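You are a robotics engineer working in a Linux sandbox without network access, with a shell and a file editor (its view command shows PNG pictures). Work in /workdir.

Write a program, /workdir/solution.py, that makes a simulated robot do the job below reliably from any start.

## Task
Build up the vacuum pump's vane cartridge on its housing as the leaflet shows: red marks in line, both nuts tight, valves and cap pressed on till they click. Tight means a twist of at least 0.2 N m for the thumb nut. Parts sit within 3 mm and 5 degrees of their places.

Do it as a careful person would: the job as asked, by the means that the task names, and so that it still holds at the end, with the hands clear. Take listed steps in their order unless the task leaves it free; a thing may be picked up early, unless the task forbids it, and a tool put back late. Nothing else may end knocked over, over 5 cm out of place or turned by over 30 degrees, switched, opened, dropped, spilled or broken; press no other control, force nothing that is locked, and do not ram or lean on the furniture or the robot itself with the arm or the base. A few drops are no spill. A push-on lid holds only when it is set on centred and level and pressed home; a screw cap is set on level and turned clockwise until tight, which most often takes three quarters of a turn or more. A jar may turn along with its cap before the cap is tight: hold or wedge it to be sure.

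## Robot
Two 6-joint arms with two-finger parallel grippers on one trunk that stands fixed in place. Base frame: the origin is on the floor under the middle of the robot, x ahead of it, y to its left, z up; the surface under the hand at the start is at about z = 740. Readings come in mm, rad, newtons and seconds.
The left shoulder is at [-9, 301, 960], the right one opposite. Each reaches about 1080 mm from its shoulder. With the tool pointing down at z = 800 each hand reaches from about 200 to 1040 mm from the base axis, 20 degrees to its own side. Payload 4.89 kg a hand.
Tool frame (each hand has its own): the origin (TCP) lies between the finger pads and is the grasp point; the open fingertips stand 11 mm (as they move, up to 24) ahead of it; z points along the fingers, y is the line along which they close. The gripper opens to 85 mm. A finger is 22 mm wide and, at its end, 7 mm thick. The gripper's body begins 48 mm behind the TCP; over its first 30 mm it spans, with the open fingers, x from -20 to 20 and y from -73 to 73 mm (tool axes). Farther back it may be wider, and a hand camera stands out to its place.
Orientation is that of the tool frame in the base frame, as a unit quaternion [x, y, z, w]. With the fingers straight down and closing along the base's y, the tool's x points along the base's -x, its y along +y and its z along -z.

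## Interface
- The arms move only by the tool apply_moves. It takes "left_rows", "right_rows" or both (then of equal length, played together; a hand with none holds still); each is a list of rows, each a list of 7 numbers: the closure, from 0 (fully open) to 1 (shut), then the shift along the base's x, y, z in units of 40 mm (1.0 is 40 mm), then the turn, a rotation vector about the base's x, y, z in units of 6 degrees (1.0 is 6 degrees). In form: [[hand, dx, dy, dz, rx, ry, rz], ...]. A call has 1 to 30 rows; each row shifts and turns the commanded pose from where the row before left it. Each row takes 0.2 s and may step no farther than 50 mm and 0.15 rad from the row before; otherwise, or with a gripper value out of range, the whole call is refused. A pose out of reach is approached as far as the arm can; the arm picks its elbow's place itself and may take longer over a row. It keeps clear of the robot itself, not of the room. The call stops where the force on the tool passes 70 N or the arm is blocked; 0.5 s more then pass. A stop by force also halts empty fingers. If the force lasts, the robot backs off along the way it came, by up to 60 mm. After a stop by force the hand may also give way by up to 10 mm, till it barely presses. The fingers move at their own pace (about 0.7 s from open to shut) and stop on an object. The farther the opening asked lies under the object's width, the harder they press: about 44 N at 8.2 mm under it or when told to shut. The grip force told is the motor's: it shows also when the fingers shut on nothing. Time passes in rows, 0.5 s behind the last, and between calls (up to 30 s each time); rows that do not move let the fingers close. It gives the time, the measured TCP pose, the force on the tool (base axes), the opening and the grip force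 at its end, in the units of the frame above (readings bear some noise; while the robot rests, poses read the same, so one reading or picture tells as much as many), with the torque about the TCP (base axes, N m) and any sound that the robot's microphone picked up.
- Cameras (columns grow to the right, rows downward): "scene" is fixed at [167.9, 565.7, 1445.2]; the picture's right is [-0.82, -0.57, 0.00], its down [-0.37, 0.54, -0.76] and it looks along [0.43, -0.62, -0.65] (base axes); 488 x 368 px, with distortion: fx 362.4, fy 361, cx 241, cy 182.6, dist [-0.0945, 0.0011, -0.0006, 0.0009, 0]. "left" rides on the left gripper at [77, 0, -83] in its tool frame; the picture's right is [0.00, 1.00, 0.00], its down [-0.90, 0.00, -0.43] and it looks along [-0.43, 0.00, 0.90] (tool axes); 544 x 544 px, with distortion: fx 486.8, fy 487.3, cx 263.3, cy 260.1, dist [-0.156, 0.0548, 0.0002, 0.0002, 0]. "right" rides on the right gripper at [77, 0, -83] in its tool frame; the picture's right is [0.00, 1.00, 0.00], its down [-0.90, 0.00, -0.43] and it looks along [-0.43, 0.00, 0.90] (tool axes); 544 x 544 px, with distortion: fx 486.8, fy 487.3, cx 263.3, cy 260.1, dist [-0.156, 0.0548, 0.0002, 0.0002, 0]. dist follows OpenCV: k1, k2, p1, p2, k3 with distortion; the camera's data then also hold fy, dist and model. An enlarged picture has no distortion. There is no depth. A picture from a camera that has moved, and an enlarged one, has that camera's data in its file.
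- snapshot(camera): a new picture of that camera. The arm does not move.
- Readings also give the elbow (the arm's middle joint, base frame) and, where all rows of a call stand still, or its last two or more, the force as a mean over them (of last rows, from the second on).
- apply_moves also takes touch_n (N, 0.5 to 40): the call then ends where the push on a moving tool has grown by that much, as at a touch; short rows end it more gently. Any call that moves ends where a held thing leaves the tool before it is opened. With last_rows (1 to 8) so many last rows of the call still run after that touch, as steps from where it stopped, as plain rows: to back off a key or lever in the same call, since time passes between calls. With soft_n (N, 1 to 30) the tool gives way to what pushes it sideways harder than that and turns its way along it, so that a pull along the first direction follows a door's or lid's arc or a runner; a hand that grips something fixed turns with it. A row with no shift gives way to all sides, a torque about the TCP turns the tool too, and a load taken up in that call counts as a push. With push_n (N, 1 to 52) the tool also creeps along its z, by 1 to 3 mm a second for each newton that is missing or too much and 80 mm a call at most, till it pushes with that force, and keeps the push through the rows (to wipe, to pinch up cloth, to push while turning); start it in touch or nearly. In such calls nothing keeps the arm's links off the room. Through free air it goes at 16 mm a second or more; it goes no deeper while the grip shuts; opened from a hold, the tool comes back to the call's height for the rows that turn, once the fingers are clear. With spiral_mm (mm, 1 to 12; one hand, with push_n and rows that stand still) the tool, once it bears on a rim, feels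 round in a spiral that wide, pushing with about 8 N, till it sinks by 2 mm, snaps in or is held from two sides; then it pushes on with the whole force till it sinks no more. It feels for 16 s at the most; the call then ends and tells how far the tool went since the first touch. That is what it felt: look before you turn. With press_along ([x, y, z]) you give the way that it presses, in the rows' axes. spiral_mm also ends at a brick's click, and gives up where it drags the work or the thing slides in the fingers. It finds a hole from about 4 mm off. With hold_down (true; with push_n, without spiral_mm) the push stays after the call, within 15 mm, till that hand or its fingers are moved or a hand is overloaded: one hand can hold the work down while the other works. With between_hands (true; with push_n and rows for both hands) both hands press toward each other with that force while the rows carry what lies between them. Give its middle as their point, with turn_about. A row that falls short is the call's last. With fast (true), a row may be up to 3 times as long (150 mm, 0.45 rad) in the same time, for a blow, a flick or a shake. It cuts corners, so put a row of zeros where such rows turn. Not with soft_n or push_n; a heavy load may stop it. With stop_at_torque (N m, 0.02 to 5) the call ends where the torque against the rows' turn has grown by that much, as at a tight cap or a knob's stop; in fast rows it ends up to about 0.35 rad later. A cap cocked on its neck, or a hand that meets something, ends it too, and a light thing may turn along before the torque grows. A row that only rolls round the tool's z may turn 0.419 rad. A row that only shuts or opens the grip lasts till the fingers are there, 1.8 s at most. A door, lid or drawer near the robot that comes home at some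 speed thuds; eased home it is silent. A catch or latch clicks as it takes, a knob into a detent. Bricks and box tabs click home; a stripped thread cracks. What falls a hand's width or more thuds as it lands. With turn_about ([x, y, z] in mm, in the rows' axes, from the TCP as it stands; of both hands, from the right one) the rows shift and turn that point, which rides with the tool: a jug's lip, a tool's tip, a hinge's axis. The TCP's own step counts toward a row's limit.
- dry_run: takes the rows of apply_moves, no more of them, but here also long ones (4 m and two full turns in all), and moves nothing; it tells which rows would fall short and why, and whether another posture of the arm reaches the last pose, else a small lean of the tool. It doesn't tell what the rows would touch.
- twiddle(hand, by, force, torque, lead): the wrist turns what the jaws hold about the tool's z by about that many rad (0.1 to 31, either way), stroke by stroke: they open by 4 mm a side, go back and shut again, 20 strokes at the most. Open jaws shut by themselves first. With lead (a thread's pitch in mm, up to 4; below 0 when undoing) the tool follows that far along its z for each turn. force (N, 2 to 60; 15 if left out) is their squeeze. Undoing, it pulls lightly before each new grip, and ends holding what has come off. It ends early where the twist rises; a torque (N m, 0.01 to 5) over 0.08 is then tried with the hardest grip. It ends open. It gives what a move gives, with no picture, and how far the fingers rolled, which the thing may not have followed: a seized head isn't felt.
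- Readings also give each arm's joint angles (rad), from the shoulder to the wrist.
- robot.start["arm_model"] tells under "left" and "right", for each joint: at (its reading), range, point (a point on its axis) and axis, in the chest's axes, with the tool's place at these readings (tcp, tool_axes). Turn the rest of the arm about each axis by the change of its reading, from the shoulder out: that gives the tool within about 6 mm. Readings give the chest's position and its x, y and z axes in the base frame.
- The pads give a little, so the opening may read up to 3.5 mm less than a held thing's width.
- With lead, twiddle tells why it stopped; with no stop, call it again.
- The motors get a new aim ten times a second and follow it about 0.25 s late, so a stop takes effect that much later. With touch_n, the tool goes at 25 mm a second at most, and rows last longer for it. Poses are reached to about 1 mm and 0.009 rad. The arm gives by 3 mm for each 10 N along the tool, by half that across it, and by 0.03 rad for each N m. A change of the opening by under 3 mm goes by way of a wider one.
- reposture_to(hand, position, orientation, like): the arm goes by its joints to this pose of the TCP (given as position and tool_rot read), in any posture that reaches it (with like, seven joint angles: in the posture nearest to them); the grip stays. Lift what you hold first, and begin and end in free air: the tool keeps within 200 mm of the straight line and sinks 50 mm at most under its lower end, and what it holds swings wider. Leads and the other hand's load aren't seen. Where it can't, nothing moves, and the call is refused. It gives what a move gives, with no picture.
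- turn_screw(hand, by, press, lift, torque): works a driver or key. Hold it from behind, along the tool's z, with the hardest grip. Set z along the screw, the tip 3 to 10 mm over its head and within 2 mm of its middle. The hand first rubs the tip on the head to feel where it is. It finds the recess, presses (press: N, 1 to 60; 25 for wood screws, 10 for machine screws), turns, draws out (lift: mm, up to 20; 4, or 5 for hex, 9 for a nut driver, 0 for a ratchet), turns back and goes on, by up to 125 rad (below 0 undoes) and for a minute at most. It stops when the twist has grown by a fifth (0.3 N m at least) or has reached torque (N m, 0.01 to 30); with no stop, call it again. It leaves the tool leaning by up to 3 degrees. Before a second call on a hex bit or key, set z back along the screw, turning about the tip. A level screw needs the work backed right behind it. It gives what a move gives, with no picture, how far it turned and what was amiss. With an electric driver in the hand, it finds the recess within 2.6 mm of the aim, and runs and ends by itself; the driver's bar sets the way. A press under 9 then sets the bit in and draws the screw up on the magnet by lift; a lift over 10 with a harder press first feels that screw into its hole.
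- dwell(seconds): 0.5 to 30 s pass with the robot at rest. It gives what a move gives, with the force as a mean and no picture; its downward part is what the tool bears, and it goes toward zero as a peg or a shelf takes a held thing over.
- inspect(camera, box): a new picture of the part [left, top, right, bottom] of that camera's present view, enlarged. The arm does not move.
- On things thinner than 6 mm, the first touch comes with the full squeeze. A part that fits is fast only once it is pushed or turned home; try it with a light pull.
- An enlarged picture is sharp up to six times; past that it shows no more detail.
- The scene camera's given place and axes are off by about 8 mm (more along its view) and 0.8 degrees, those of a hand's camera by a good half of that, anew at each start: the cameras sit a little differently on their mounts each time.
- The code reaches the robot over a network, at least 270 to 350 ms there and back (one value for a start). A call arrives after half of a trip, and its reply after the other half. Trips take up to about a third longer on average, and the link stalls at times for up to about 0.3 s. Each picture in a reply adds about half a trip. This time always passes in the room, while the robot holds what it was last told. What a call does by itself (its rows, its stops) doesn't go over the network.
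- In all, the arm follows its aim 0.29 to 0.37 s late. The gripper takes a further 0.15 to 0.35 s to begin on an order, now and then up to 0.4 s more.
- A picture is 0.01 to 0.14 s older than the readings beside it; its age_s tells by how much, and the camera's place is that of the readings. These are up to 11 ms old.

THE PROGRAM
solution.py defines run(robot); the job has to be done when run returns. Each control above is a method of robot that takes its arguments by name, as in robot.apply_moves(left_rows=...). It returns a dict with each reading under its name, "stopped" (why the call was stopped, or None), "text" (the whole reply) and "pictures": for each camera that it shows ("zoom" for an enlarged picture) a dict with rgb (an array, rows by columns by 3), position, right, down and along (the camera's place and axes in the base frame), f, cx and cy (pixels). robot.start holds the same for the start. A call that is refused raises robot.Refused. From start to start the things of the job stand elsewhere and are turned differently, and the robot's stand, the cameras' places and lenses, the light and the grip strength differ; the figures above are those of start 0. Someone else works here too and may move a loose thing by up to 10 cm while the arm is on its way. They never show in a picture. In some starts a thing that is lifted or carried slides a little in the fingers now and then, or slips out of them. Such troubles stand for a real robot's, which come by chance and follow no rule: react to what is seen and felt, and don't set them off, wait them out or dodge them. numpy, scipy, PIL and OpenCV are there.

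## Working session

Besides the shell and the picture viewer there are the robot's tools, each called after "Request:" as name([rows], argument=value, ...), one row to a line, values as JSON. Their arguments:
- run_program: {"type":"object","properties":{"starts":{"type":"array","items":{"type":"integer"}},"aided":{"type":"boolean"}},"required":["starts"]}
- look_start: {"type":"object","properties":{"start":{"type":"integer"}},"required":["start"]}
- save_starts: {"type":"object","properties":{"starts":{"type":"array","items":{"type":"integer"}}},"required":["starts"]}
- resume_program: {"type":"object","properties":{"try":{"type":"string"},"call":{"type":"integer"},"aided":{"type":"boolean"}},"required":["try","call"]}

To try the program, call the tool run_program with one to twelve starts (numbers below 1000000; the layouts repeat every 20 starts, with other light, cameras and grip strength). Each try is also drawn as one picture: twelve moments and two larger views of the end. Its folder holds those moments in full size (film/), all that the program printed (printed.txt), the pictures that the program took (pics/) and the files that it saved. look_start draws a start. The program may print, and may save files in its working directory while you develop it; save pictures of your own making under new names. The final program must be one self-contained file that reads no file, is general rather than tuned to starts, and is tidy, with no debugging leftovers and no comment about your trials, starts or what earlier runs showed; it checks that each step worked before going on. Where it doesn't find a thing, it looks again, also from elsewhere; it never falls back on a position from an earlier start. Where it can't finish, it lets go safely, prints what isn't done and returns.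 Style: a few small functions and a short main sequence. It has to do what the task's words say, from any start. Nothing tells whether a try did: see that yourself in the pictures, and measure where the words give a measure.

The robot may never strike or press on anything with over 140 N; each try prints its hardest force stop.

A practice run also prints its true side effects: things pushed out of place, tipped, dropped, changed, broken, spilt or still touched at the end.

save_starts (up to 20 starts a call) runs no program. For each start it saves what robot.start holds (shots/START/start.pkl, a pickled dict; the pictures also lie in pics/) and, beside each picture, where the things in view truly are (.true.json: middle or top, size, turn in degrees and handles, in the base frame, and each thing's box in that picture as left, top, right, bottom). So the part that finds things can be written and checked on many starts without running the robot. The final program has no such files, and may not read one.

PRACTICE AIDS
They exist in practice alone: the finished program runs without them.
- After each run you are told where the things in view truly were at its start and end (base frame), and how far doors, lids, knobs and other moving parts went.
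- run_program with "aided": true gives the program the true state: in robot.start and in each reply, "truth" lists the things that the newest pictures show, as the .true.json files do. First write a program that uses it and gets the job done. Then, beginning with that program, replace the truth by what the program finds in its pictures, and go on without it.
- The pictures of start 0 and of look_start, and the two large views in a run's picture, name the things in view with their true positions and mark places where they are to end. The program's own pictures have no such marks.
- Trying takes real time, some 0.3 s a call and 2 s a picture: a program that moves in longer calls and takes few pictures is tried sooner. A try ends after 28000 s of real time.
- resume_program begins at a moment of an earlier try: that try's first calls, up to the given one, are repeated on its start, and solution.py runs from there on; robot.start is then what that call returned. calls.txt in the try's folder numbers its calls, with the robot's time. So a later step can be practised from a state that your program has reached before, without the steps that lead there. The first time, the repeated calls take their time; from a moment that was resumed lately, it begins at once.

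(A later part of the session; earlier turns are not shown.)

View /tmp/a.png

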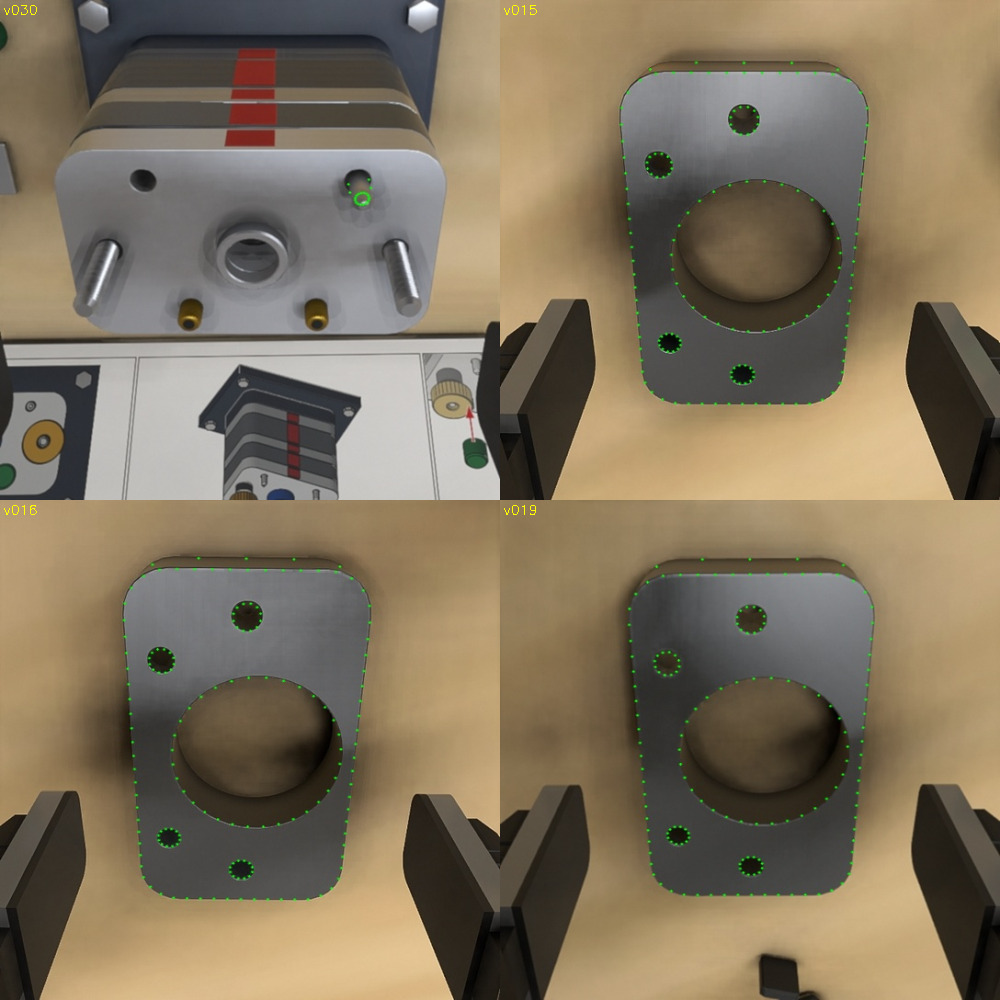

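```bash
cd /workdir && wc -l src/*.py && cat build.sh && cat src/f_job.py
```

```text
   332 src/a_shapes.py
   478 src/b_vision.py
   244 src/c_bench.py
   148 src/d_arm.py
   215 src/e_plan.py
   528 src/f_job.py
  1945 total
#!/bin/sh
cd /workdir; cat src/*.py > solution.py
if [ "$1" = final ]; then sed -i -E '/^ *(say|checkpoint)\(/d' solution.py; else cat dev/debug.py >> solution.py; fi
[ "$1" = drop ] && cat dev/harness.py >> solution.py
python3 -c "exec(open('solution.py').read())"


# ---------------------------------------------------------------- the job

STEPS = [
    Step(SEAL, 0, 0, -9, (SHAFT_TOP, 0), 0),
    Step(TALL_ROTOR, 0, 0, 0, (SHAFT_TOP,)),
    Step(TALL_STATOR, 0, 0, 0, (STUD_TOP,)),
    *[Step(TALL_VANE, x, 0, 0, (24,), 24) for x in (-14.4, 14.4)],
    Step(MIDDLE_PLATE, 0, 0, 24, (STUD_TOP,)),
    Step(SHORT_ROTOR, 0, 0, 34, (SHAFT_TOP,)),
    Step(SHORT_STATOR, 0, 0, 34, (STUD_TOP,)),
    *[Step(SHORT_VANE, x, 0, 34, (50,), 50) for x in (-14.4, 14.4)],
    Step(COVER, 0, 0, 50, (STUD_TOP,)),
    *[Step(DOWEL, x, y, -11.8, (62,), 62) for x, y in DOWEL_HOLES],
    *[Step(COLLAR, x, y, 62, (STUD_TOP,)) for x, y in STUDS],
    *[Step(NUT, x, y, 72, (STUD_TOP,), finish="screw") for x, y in STUDS],
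    Step(CAP, 0, 0, 62, (67,), finish="click"),
    *[Step(VALVE, x, y, 62, (68.3,), finish="click") for x, y in NIPPLES],
]

SURVEY = {"right": [(450, -170, 0, 10), (450, -370, -10, 10), (450, -370, -65, 0), (600, -370, -45, 0),
                    (730, -340, -15, 0), (610, -220, 0, 10), (760, -170, 0, 10), (745, -40, 0, 10)],
          "left": [(450, 250, 0, 10), (450, 40, 0, 10), (600, 90, 0, 10), (600, 280, 0, 10), (730, 210, 10, 0)]}
BENCH_HEIGHT = 740.0
ATTEMPTS = 16
SEATED = 2.2       # how far over its seat a part may seem to be when it is home
THREAD = 6.0       # how far over its seat a nut meets the thread
NUT_TORQUE, TIGHT = 0.35, 0.27  # N m: the twist asked for, and the least that is accepted


def survey_poses(arm, offset):
    return [pose(x - offset, y, 1080 - offset, yaw, pitch) @ DOWN for x, y, yaw, pitch in SURVEY[arm.side]]


class Job:
    def __init__(self, robot):
        self.robot, self.arms = robot, [Arm(robot, "right"), Arm(robot, "left")]
        self.bench, self.arm, self.todo = None, self.arms[1], list(STEPS)
        self.site = self.arm.tool  # where a part was last taken from

    # ---- getting about

    def use(self, arm):
        """Send the other arm to its rest before this one works."""
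        if self.arm is not arm:
            self.travel(self.arm.rest)
        self.arm = arm

    def above(self, tool):
        """The pose over this one at which the hand and its load clear the studs."""
        hang = max(25, np.linalg.norm(self.arm.held.pose[:3, 3])) if self.arm.held else 25
        return raised(tool, max(0, self.bench.housing[2, 3] + STUD_TOP + 14 + hang - tool[2, 3]))

    def refuge(self, tool):
        """The nearest upright pose at which the hand may turn, clear of the leaflet and the wall."""
        x, y, z = tool[:3, 3]
        x, y = min(x, self.bench.housing[0, 3] + 40 + 0.5 * (z - 900)), max(y, self.bench.walls[1].pose[1, 3] + 320)
        return pose(x, y, z, self.arm.twist(tool) - self.arm.twist(pose(x, y, z) @ DOWN)) @ DOWN

    def travel(self, goal):
        arm = self.arm
        if self.bench is None:
            return arm.move(goal)
        start, end = self.above(arm.tool), self.above(goal)
        if apart(start, end) < 15 and np.linalg.norm(turn_between(start, end)) < 10:
            return arm.move(goal)
        return arm.move(start, self.refuge(start), self.refuge(end), end, goal)

    def approach(self, goal):
        """Travel to a pose that work starts from; a move ends early where it touches the edge of the reach."""
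        for _ in range(2):
            self.travel(goal)
            if apart(self.arm.tool, goal) < 15:
                return
            say("FELL SHORT", self.arm.tool[:3, 3], goal[:3, 3])
            self.arm.move(self.refuge(self.above(self.arm.tool)))
        raise Trouble(f"the {self.arm.side} arm does not reach far enough")

    def look_from(self, arm, tool):
        self.use(arm)
        arm.opening = FULL_OPENING
        self.travel(tool)
        return arm.snapshot()

    # ---- finding things

    def calibrate(self, guess):
        """Look at the housing from several sides, to learn its pose and the camera's mount."""
        arm, point, views = self.arm, guess[:3, 3], []
        ahead = -arm.twist(pose(*point) @ DOWN)
        level = [pose(*point + 130 * UP, ahead + turn) @ DOWN for turn in (-80, 80)]
        for tool in (aimed(point, 250, ahead, 12), level[0], aimed(point, 250, ahead, -20, 55),
                     aimed(point, 250, ahead, -20, -55), level[1]):
            arm.move(tool)
            views.append(arm.close_up(point + 10 * UP, 85))
        found = calibrate(views, guess)
        say(arm.side, "housing", found.pose[:3, 3], heading(found.pose), found.score)
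        if found.score < 0.5:
            raise Trouble(f"the {arm.side} camera does not make out the housing")
        arm.housing = found.pose
        return views

    def map_bench(self, offset):
        right, left = self.arms
        views = [self.look_from(right, tool) for tool in survey_poses(right, offset)]
        found = strongest([part for view in views for part in housings(view, BENCH_HEIGHT)])
        if not found:
            raise Trouble("the housing is not in sight")
        close = self.calibrate(found[0].pose)
        views += [self.look_from(left, tool) for tool in survey_poses(left, offset)]
        close += self.calibrate(right.housing)
        self.bench = Bench(right.housing, views)
        for view in views + close:
            self.bench.observe(view, self.wanted())
        for view in close:
            if self.lacks(SHORT_VANE):
                self.bench.search_top(view, self.bench.flange, [SHORT_VANE])
        say("parts", [(p.kind.name, int(p.pose[0, 3]), int(p.pose[1, 3]), round(float(p.score), 2)) for p in self.bench.parts])

    def explore(self):
        """Map the bench; where that fails, once more from other places."""
        try:
            self.map_bench(0)
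        except Trouble as trouble:
            print(f"{trouble}; looking again")
            self.map_bench(40)

    def wanted(self):
        return [step.kind for step in self.todo]

    def nearest(self, point):
        """Take the arm into use that looks best at a point."""
        self.use(self.arms[int(point[1] > 100)])
        return self.arm

    def vantage(self, part, yaws, *tools):
        """Of some tool poses and those that look at a part from some sides, the first with a good view."""
        aims = [self.refuge(self.above(aimed(part.pose[:3, 3], 230, yaw))) for yaw in yaws]
        return max([*tools, *filter(self.arm.reaches, aims)], default=None,
                   key=lambda tool: min(0.7, self.bench.visible(part, tool)))

    def examine(self, part, radius):
        """See from three sides how a part lies that is thought to be within a radius of some pose."""
        arm, bench, views = self.nearest(part.middle), self.bench, []
        for yaws in ((-90, -130, -50), (0, -25, 25), (90, 130, 50)):
            if (tool := self.vantage(part, yaws)) is not None:
                arm.opening = FULL_OPENING
                self.travel(tool)
                views.append(arm.close_up(part.middle, max(part.size[0], part.size[3] / 2) + radius + 10))
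        seen = bench.make_out(views, part.kind.upright, part.middle, radius, part) if views else replace(part, score=0)
        say("examined", part.kind.name, part.middle, radius, seen.kind.size[3], seen.middle, round(leaning(seen.pose)), seen.score, views=views, parts=[seen], ctx=(self, part, radius))
        confirmed = seen.score >= 0.55 and seen.kind.upright is part.kind.upright
        bench.forget(part, doubt=not confirmed)
        if seen.score >= 0.55:
            bench.keep([seen := replace(seen, score=max(seen.score, 0.7))], certain=seen.score > 0.7)
        return seen if confirmed and seen in bench.parts else None

    def lookouts(self, kind):
        """Arms and poses to look from: round the hand and its last pick, at unknown things, everywhere."""
        unknown = [thing.pose for thing in self.bench.clutter if thing.pose[1, 3] < 340
                   and abs(max(thing.size[:2]) - max(kind.size[0], kind.height / 2)) < 12]
        spots = [(self.arm.tool, (0,)), (self.site, (0, 80, -80)), *[(spot, (0,)) for spot in unknown],
                 (self.bench.housing, (0, 80, -80))]
        for spot, yaws in spots:
            arm = self.nearest(spot[:3, 3])
            yield from ((arm, self.refuge(aimed([*spot[:2, 3], self.bench.z], 350, yaw))) for yaw in yaws)
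        for offset in (0, 40):
            for arm in sorted(self.arms, key=lambda arm: arm is not self.arm):
                yield from ((arm, tool) for tool in survey_poses(arm, offset))

    def search(self, view, kind):
        """Go over a picture for a kind in any posture, enlarging the fixtures and what has its colour."""
        arm, bench, clues = self.arm, self.bench, []
        bench.upset.add(kind)
        bench.observe(view, self.wanted())
        say("search", kind.name, [(p.kind.size, p.pose[:3, 3].round(), round(float(p.score), 2)) for p in bench.parts_of(kind)], np.array(bench.clues(view, kind)).round().tolist(), view=view, parts=bench.parts)
        for spot in bench.clues(view, kind) * self.lacks(kind):
            clues += bench.clues(arm.close_up(spot, max(kind.size[0], kind.height / 2) + 22), kind)[:1]
        for fixture, supports in ((bench.rack, [bench.rack]), (bench.flange, [bench.flange, bench.top()])):
            if self.lacks(kind) and (kind is DOWEL or not clues) and bench.in_view(view, fixture):
                close = arm.close_up(apply(fixture.pose, 25 * UP), fixture.size[0] + 25)
                if kind is DOWEL and fixture is bench.rack:
                    bench.keep(bench.racked_pins(close))
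                    clues += [pin.middle for pin in bench.empty_sleeves() if not bench.doubted(kind, pin.middle)]
                for support in supports * (not clues):
                    bench.search_top(close, support, [kind, *FALLEN.get(kind, [])])
                say("search", kind.name, [(p.kind.size, p.pose[:3, 3].round(), round(float(p.score), 2)) for p in bench.parts_of(kind)], view=close, parts=bench.parts)
        shape = FALLEN[kind][0] if kind is DOWEL else kind
        for spot in clues:
            if self.lacks(kind):
                self.examine(Part(shape, pose(*spot - shape.height / 2 * UP)), 8 + shape.size[0] / 2)

    def lacks(self, kind):
        return len(self.bench.parts_of(kind)) < self.wanted().count(kind)

    def locate(self, kind):
        """The next part of a kind to take; if too few are known, they are searched for first."""
        for _ in range(2):
            bench, lookouts = self.bench, self.lookouts(kind)
            while self.lacks(kind) and (lookout := next(lookouts, None)):
                self.search(self.look_from(*lookout), kind)
            if bench.parts_of(kind):
                return max(bench.parts_of(kind), key=lambda part: part.score + overlap(part, bench.top()))
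            bench.doubts = []
        raise Missing(f"no {kind.name} can be found")

    # ---- planning

    def seat(self, arm, step):
        """A step's pose as an arm sees it; the vanes go where their rotor's slots are."""
        frame = self.bench.rotor if step.kind in (TALL_VANE, SHORT_VANE) and step.gates else np.eye(4)
        return arm.housing @ frame @ pose(step.x, step.y, step.z)

    def asides(self, kind, part=None):
        """Places in the open where a part can be set down, to be gripped anew."""
        bench = self.bench
        if kind is DOWEL:
            spots = [apply(inverse(bench.housing), pin.pose[:3, 3]) for pin in bench.empty_sleeves()]
            return [Step(kind, x, y, z, (z + SLEEVE_DEPTH,), z + SLEEVE_DEPTH) for x, y, z in spots]
        return [Step(kind, x, y, -HOUSING_HEIGHT, (), period=180 * bool(kind.righted), gap=12)
                for x, y in bench.free_spots(kind, part)]

    def plan(self, part, step):
        """An arm, a grip and where it takes the part: to its place if possible, else a stage nearer."""
        kind, ways = part.kind, [(partial(plain_grips, part.kind, False), self.asides(part.kind, part))]
        if kind.righted:
            ways.insert(0, (partial(turning_grips, kind), [step] * (step.kind is DOWEL) + self.asides(kind.righted, part)))
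        elif kind is DOWEL or not part.tilted:
            ways.insert(0, (partial(plain_grips, kind, True), [step]))
        arms = sorted(self.arms, key=lambda arm: np.linalg.norm(part.pose[:3, 3] - arm.base) + 130 * (arm.side == "left"))
        for batches, goals in ways:
            for goal, arm in product(goals, arms):
                if grip := best_grip(arm, part, batches(), self.bench, goal, self.seat(arm, goal)):
                    return arm, grip, goal
        return min(arms, key=lambda arm: not in_reach(arm, raised(pose(*part.pose[:3, 3]) @ DOWN, 40))), None, None

    # ---- taking a part

    def revisit(self, part, step):
        """A part as it lies now, since it may have been moved or knocked over; None if it is gone."""
        if (step.kind in self.bench.upset or part.score < 0.7) and not part.sunk:
            return self.examine(part, 8)
        arm, grip, _ = self.plan(part, step)
        self.use(arm)
        upright = grip and leaning(grip.pose) < 5
        hover = self.above(grip.tool(part.pose)) if upright else self.refuge(self.above(aimed(part.pose[:3, 3], 230, 0)))
        self.bench.observe(self.look_from(arm, hover), self.wanted())
        return min(self.bench.parts_of(step.kind), key=lambda other: apart(other.pose, part.pose), default=None)

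    def fetch(self, step):
        """Take up a part for a step; gives where it is to go, or None if it had to be freed first."""
        part = self.revisit(self.locate(step.kind), step)
        if part is None:
            raise Trouble(f"the {step.kind.name} is no longer there")
        arm, grip, goal = self.plan(part, step)
        say("plan", part.kind.size, part.pose[:3, 3], heading(part.pose), arm.side, grip and ("turn" if grip.turned else "plain"), "direct" if goal is step else goal and (goal.x, goal.y))
        self.use(arm)
        self.site = part.pose
        if grip:
            self.pick(part, grip)
        else:
            self.drag(part)
        return goal

    def look_closely(self, part, *tools):
        """A part's exact pose, seen from a given pose or a better one; a fallen part's is known already."""
        arm, kind = self.arm, part.kind
        guess = raised(part.pose, arm.housing[2, 3] - self.bench.housing[2, 3])
        if kind.righted or part.tilted:
            return guess
        tool = self.vantage(part, (0, 45, -45, 90, -90, 130, -130), *tools)
        if not any(tool is given for given in tools):
            arm.opening = FULL_OPENING
        self.approach(tool)
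        view = arm.close_up(apply(guess, max(0.7 * kind.height, kind.height - 12) * UP), kind.size[0] + 16)
        seen = refind(view, kind.above(max(part.sunk - 1, kind.height - 36)), guess, 4, 6 if kind.period else 0)
        say("look", kind.name, kind.size[3], arm.side, part.pose[:3, 3], seen.pose[:3, 3] - guess[:3, 3], seen.score, view=view, parts=[seen])
        for family in FAMILIES[:2]:
            if kind in family:
                rival = identify(view, sorted(family, key=lambda other: other is not kind), seen.pose)
                if rival.score > max(0.5, seen.score + 0.1):
                    self.bench.forget(part)
                    self.bench.keep([rival])
                    raise Trouble(f"the {kind.name} is not as it seemed to be")
        if seen.score < 0.42:
            self.examine(part, 16)
            raise Trouble(f"the {kind.name} is not where it seemed to be")
        return seen.pose

    def pick(self, part, grip):
        arm, kind = self.arm, part.kind
        clear = kind.height + 3 - apply(inverse(grip.pose), [(x, 0, 24) for x in (-11, 11)])[:, 2].min()
        gap, pads, near = grip.opened - grip.width, 20 * UP, self.bench.around(part)
        free = headroom(arm, grip.tool(part.pose @ pose(z=clear)), grip.points(gap), near)
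        arm.opening, arm.latched = grip.opened, False
        place = self.look_closely(part, raised(grip.tool(part.pose), clear + free + 18))
        tool, over = grip.tool(place), grip.tool(place @ pose(z=clear))
        if arm.opening != grip.opened or kind.righted or part.tilted:
            arm.opening = grip.opened
            self.approach(raised(over, free + 18))
        room = min(clearances(arm, [tool], grip.points(gap), near)[0], gap / 2)
        arm.settle(raised(over, free), pads, np.clip(room - 2, 0.7, 20))
        touched = arm.move(over, raised(tool, -2 * (kind.height < 6)), pace=4, touch_n=5)["stopped"]
        if touched and arm.tool[2, 3] - tool[2, 3] > 2.5:
            self.bench.bumps += [post(pose(*apply(arm.tool, (0, side * (grip.opened / 2 + 3), 24))), 0, 0, 3, 0) for side in (-1, 1)]
            raise Trouble(f"the fingers met something beside the {kind.name}")
        if kind.height > 6:
            arm.settle(tool, pads, 0.8 if abs(grip.pose[0, 3]) > 2 or kind.bite < 7 else 1.6)
        slip = apply(inverse(arm.tool) @ tool, pads) - pads
        arm.set_fingers(grip.width - 10)
        self.bench.forget(part, doubt=not grip.fits(arm.width))
        say("gripped", arm.width, "free", free, "room", room, "grip", grip.pose[:3, 3], round(leaning(grip.pose)), grip.opened, "slip", slip)
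        if not grip.fits(arm.width):
            raise Trouble(f"the fingers missed the {kind.name}")
        arm.held = replace(grip.carried, pose=nudged(grip.carried.pose, slip * [1, 0, 1]))

    def drag(self, part):
        """Slide a part that is too hemmed in to grip out into the open."""
        arm = self.arm
        way = best_drag(arm, part, self.bench.obstacles(but=part))
        if way is None:
            self.bench.forget(part, doubt=True)
            raise Trouble(f"there is no room to take the {part.kind.name}")
        tool, shift = way
        say("drag", part.kind.name, part.pose[:3, 3], tool[:3, 3], shift)
        tool = nudged(tool, self.look_closely(part)[:3, 3] - part.pose[:3, 3])
        self.bench.forget(part, doubt=True)
        arm.opening = 0.0
        self.approach(raised(tool, 30))
        arm.settle(raised(tool, 16), 20 * UP, 0.8)
        arm.lower(tool[2, 3] - 3, 3)
        arm.move(nudged(arm.tool, shift), pace=3, push_n=6 if part.size[1] < 20 else 20, press_along=[0, 0, -1])
        say("dragged", arm.tool[:3, 3] - tool[:3, 3])
        arm.move(self.above(arm.tool))

    # ---- setting a part on

    def measure_swing(self):
        """See how a long pin hangs in the fingers, as a small swing moves its end far."""
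        arm, grip = self.arm, self.arm.held
        view = arm.close_up(apply(arm.tool @ grip.pose, grip.kind.height / 2 * UP), 48)
        pads = apply(inverse(grip.pose), 20 * UP)
        seen = fit([view], grip.kind, view.tool @ grip.pose, (0.4, 0.3, 0.3, 1, 2, 0.4), 3.5, view.tool, pads)
        say("in hand", arm.width, (inverse(view.tool) @ seen.pose)[:3, 3] - grip.pose[:3, 3], turn_between(grip.pose, inverse(view.tool) @ seen.pose), seen.score, view=view, parts=[seen])
        if seen.score > 0.4:
            arm.held = replace(grip, pose=inverse(view.tool) @ seen.pose)

    def bring(self, step):
        """Carry the held part over its seat and line it up with what guides it; gives the seat."""
        arm = self.arm
        _, seat = best_setting(arm, arm.held, step, self.seat(arm, step), self.bench.obstacles())
        if seat is None:
            raise Trouble(f"the place for the {step.kind.name} is out of reach")
        self.approach(self.above(arm.held.tool(seat)))
        if step.kind is DOWEL:
            self.measure_swing()
        if not step.gates:
            arm.move(arm.held.tool(raised(seat, 32)))
        for gate in step.gates:
            tool = arm.held.tool(raised(seat, gate + 3 - step.z))
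            arm.move(tool, pace=5, touch_n=6)
            if arm.tool[2, 3] - tool[2, 3] > 3:
                say("stopped before gate", arm.tool[2, 3] - tool[2, 3])
                break
            arm.settle(tool, arm.held.pose[:3, 3], 0.65)
            say("off by", apply(arm.tool, arm.held.pose[:3, 3]) - apply(tool, arm.held.pose[:3, 3]), turn_between(tool, arm.tool))
        return seat

    def sink(self, step, seat):
        """Lower the held part, and wiggle it where it catches; gives how far it stays short."""
        arm = self.arm
        goal = arm.held.tool(raised(seat, arm.held.lift(step.surface - step.z) + THREAD * (step.finish == "screw")))
        arm.lower(goal[2, 3] - 2, 6)
        say("lowered", arm.tool[2, 3] - goal[2, 3])
        for radius, twist in ((1.6, 0), (2.4, 0.8), (3.2, 0.8)):
            if arm.tool[2, 3] - goal[2, 3] > SEATED and step.gates and not self.clicked(step):
                arm.wiggle(goal[:2, 3], radius, twist * bool(step.kind.period))
                say("wiggled", arm.tool[:3, 3] - goal[:3, 3], turn_between(goal, arm.tool))
        return arm.tool[2, 3] - goal[2, 3]

    def clicked(self, step):
        return step.finish == "click" and self.arm.latched

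    def press(self):
        """Press the held part till it has clicked."""
        arm = self.arm
        for force in (22, 32, 40):
            if not arm.latched:
                arm.move(raised(arm.tool, -force / 3 - 3), pace=2, touch_n=force)
                say("pressed", force, arm.tool[2, 3], arm.latched)
        return arm.latched

    def screw(self):
        """Turn the held nut down till it is tight."""
        arm = self.arm
        for _ in range(4):
            reply = arm.note(self.robot.twiddle(hand=arm.side, by=31, force=15, torque=NUT_TORQUE, lead=1.0))
            arm.held, arm.opening = None, arm.width
            say("twiddled", arm.tool[2, 3], reply["stopped"], reply.get("fingers rolled"))
            if reply["stopped"]:
                slipped_at = re.search(r"about ([\d.]+) N m", reply["stopped"])
                return float(slipped_at[1]) > TIGHT if slipped_at else "rose to the torque" in reply["stopped"]
        return False

    def tamp(self, seat):
        """Press the seal flush with the fingertips, as it may have cocked on its pocket's rim."""
        arm = self.arm
        arm.move(raised(arm.tool, 10))
        arm.set_fingers(16)
        flush = arm.housing[2, 3] + tip_ahead(16)
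        arm.lower(flush - 2, 8)
        say("tamped", arm.tool[2, 3] - flush)
        if arm.tool[2, 3] > flush + 1.8:
            arm.wiggle(seat[:2, 3], 1.2, 0)
            say("wiggled", arm.tool[2, 3] - flush)

    def put(self, step):
        """Set the held part at a place and let go; tells whether it was felt to be home."""
        arm, entry = self.arm, max(step.gates, default=step.z + 8)
        margin = 15 if step.kind is DOWEL else 3

        def caught():
            part = arm.tool @ arm.held.pose
            return apart(part, self.seat(arm, step)) < 4 and part[2, 3] - arm.housing[2, 3] < entry - margin

        for _ in range(3):
            seat = arm.tool @ arm.held.pose if caught() else self.bring(step)
            short = self.sink(step, raised(seat, self.seat(arm, step)[2, 3] - seat[2, 3]))
            home = short < step.kind.height and self.press() if step.finish == "click" else short < SEATED
            if home or (caught() and not step.finish):
                break
            arm.move(self.above(arm.tool))
        else:
            raise Trouble(f"the {step.kind.name} will not go into its place")
        if step.finish == "screw":
            home = self.screw()
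        if arm.held:
            arm.set_fingers(arm.held.width + step.gap)
        if step is STEPS[0]:
            self.tamp(seat)
        arm.move(self.above(arm.tool))
        if step not in self.todo:
            place = raised(seat, self.bench.housing[2, 3] + step.z - seat[2, 3])
            self.bench.parts.append(Part(step.kind, place, 1.0, step.surface - step.z))
        return home

    # ---- checking

    def check(self, step, felt):
        """Look at a step's place; a part that is there but not home goes back on the map."""
        arm, bench, seat = self.arm, self.bench, self.seat(self.arm, step)
        arm.opening = FULL_OPENING
        self.travel(self.above(aimed(apply(arm.housing, 40 * UP), 190, 0, -6)))
        view = arm.close_up(apply(arm.housing, (step.z + min(step.kind.height, 74)) * UP), 62)
        seen = find_over(view, step.kind, seat, max(step.gates) - step.z + 2)
        height = seen.pose[2, 3] - seat[2, 3]
        say("check", step.kind.name, felt, (inverse(seat) @ seen.pose)[:3, 3], turn_between(seat, seen.pose)[2], seen.score, view=view, parts=[seen, Part(seen.kind, seat)])
        there = seen.score > 0.5 and height > -SEATED and shows(view, seen, seat)
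        proud = there and height > (5 if step.kind in (TALL_VANE, SHORT_VANE) else SEATED + 0.6)
        likely = felt or not step.finish and (there or step.kind in (DOWEL, SHORT_VANE))
        if likely and not proud and shows(view, Part(step.kind, seat), seat, expected=felt):
            bench.add(Part(step.kind, bench.housing @ inverse(arm.housing) @ seat))
            bench.watch_rotor(view, arm.housing)
            say("rotor", bench.rotor[:2, 3], heading(bench.rotor))
            return True
        if there:
            place = bench.housing @ inverse(arm.housing) @ seen.pose
            bench.parts.append(Part(step.kind, place, 1.0, max(0, step.surface - step.z - height)))
        return False

    def recover(self, step):
        """Get the hand clear and empty; tells whether the part has come to its place after all."""
        arm = self.arm
        say("recover", arm.tool[:3, 3], arm.width)
        if not arm.held or self.clicked(step):
            arm.set_fingers(max(arm.opening, arm.width + 5))
        arm.move(self.above(arm.tool))
        if arm.held:
            self.set_aside()
            return False
        return apart(arm.tool, self.bench.housing) < 70 and self.check(step, self.clicked(step))

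    def set_aside(self):
        arm, solids = self.arm, self.bench.obstacles()
        goals = self.asides(arm.held.kind)
        if not goals:
            raise Trouble(f"there is no place to set down the {arm.held.kind.name}")
        self.put(max(goals, key=lambda goal: min(3, best_setting(arm, arm.held, goal, self.seat(arm, goal), solids)[0])))

    def complete(self, step):
        """Do one step, with as many fresh tries as it takes, within reason."""
        troubled, self.bench.bumps, self.bench.doubts = False, [], []
        for _ in range(ATTEMPTS):
            try:
                if troubled and self.recover(step):
                    return
                troubled, goal = False, self.fetch(step)
                if goal is step and self.check(step, self.put(step)):
                    return
                if goal not in (step, None):
                    self.put(goal)
            except Trouble as trouble:
                print(trouble)
                self.bench.upset.add(step.kind)
                troubled = True
        raise Trouble(f"the {step.kind.name} could not be set in its place")

    def withdraw(self):
        """Set down whatever is still held and take the hand away."""
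        with suppress(Trouble, self.robot.Refused):
            if self.arm.held:
                self.set_aside()
        with suppress(Trouble, self.robot.Refused):
            self.travel(self.arm.rest)


def run(robot):
    job = Job(robot)
    try:
        job.explore()
        while job.todo:
            checkpoint(job)
            job.complete(job.todo[0])
            job.todo.pop(0)
    except (Trouble, Missing, robot.Refused) as reason:
        print(f"Stopped, as {reason}. Not done: {', '.join(kind.name for kind in job.wanted())}.")
    job.withdraw()
```

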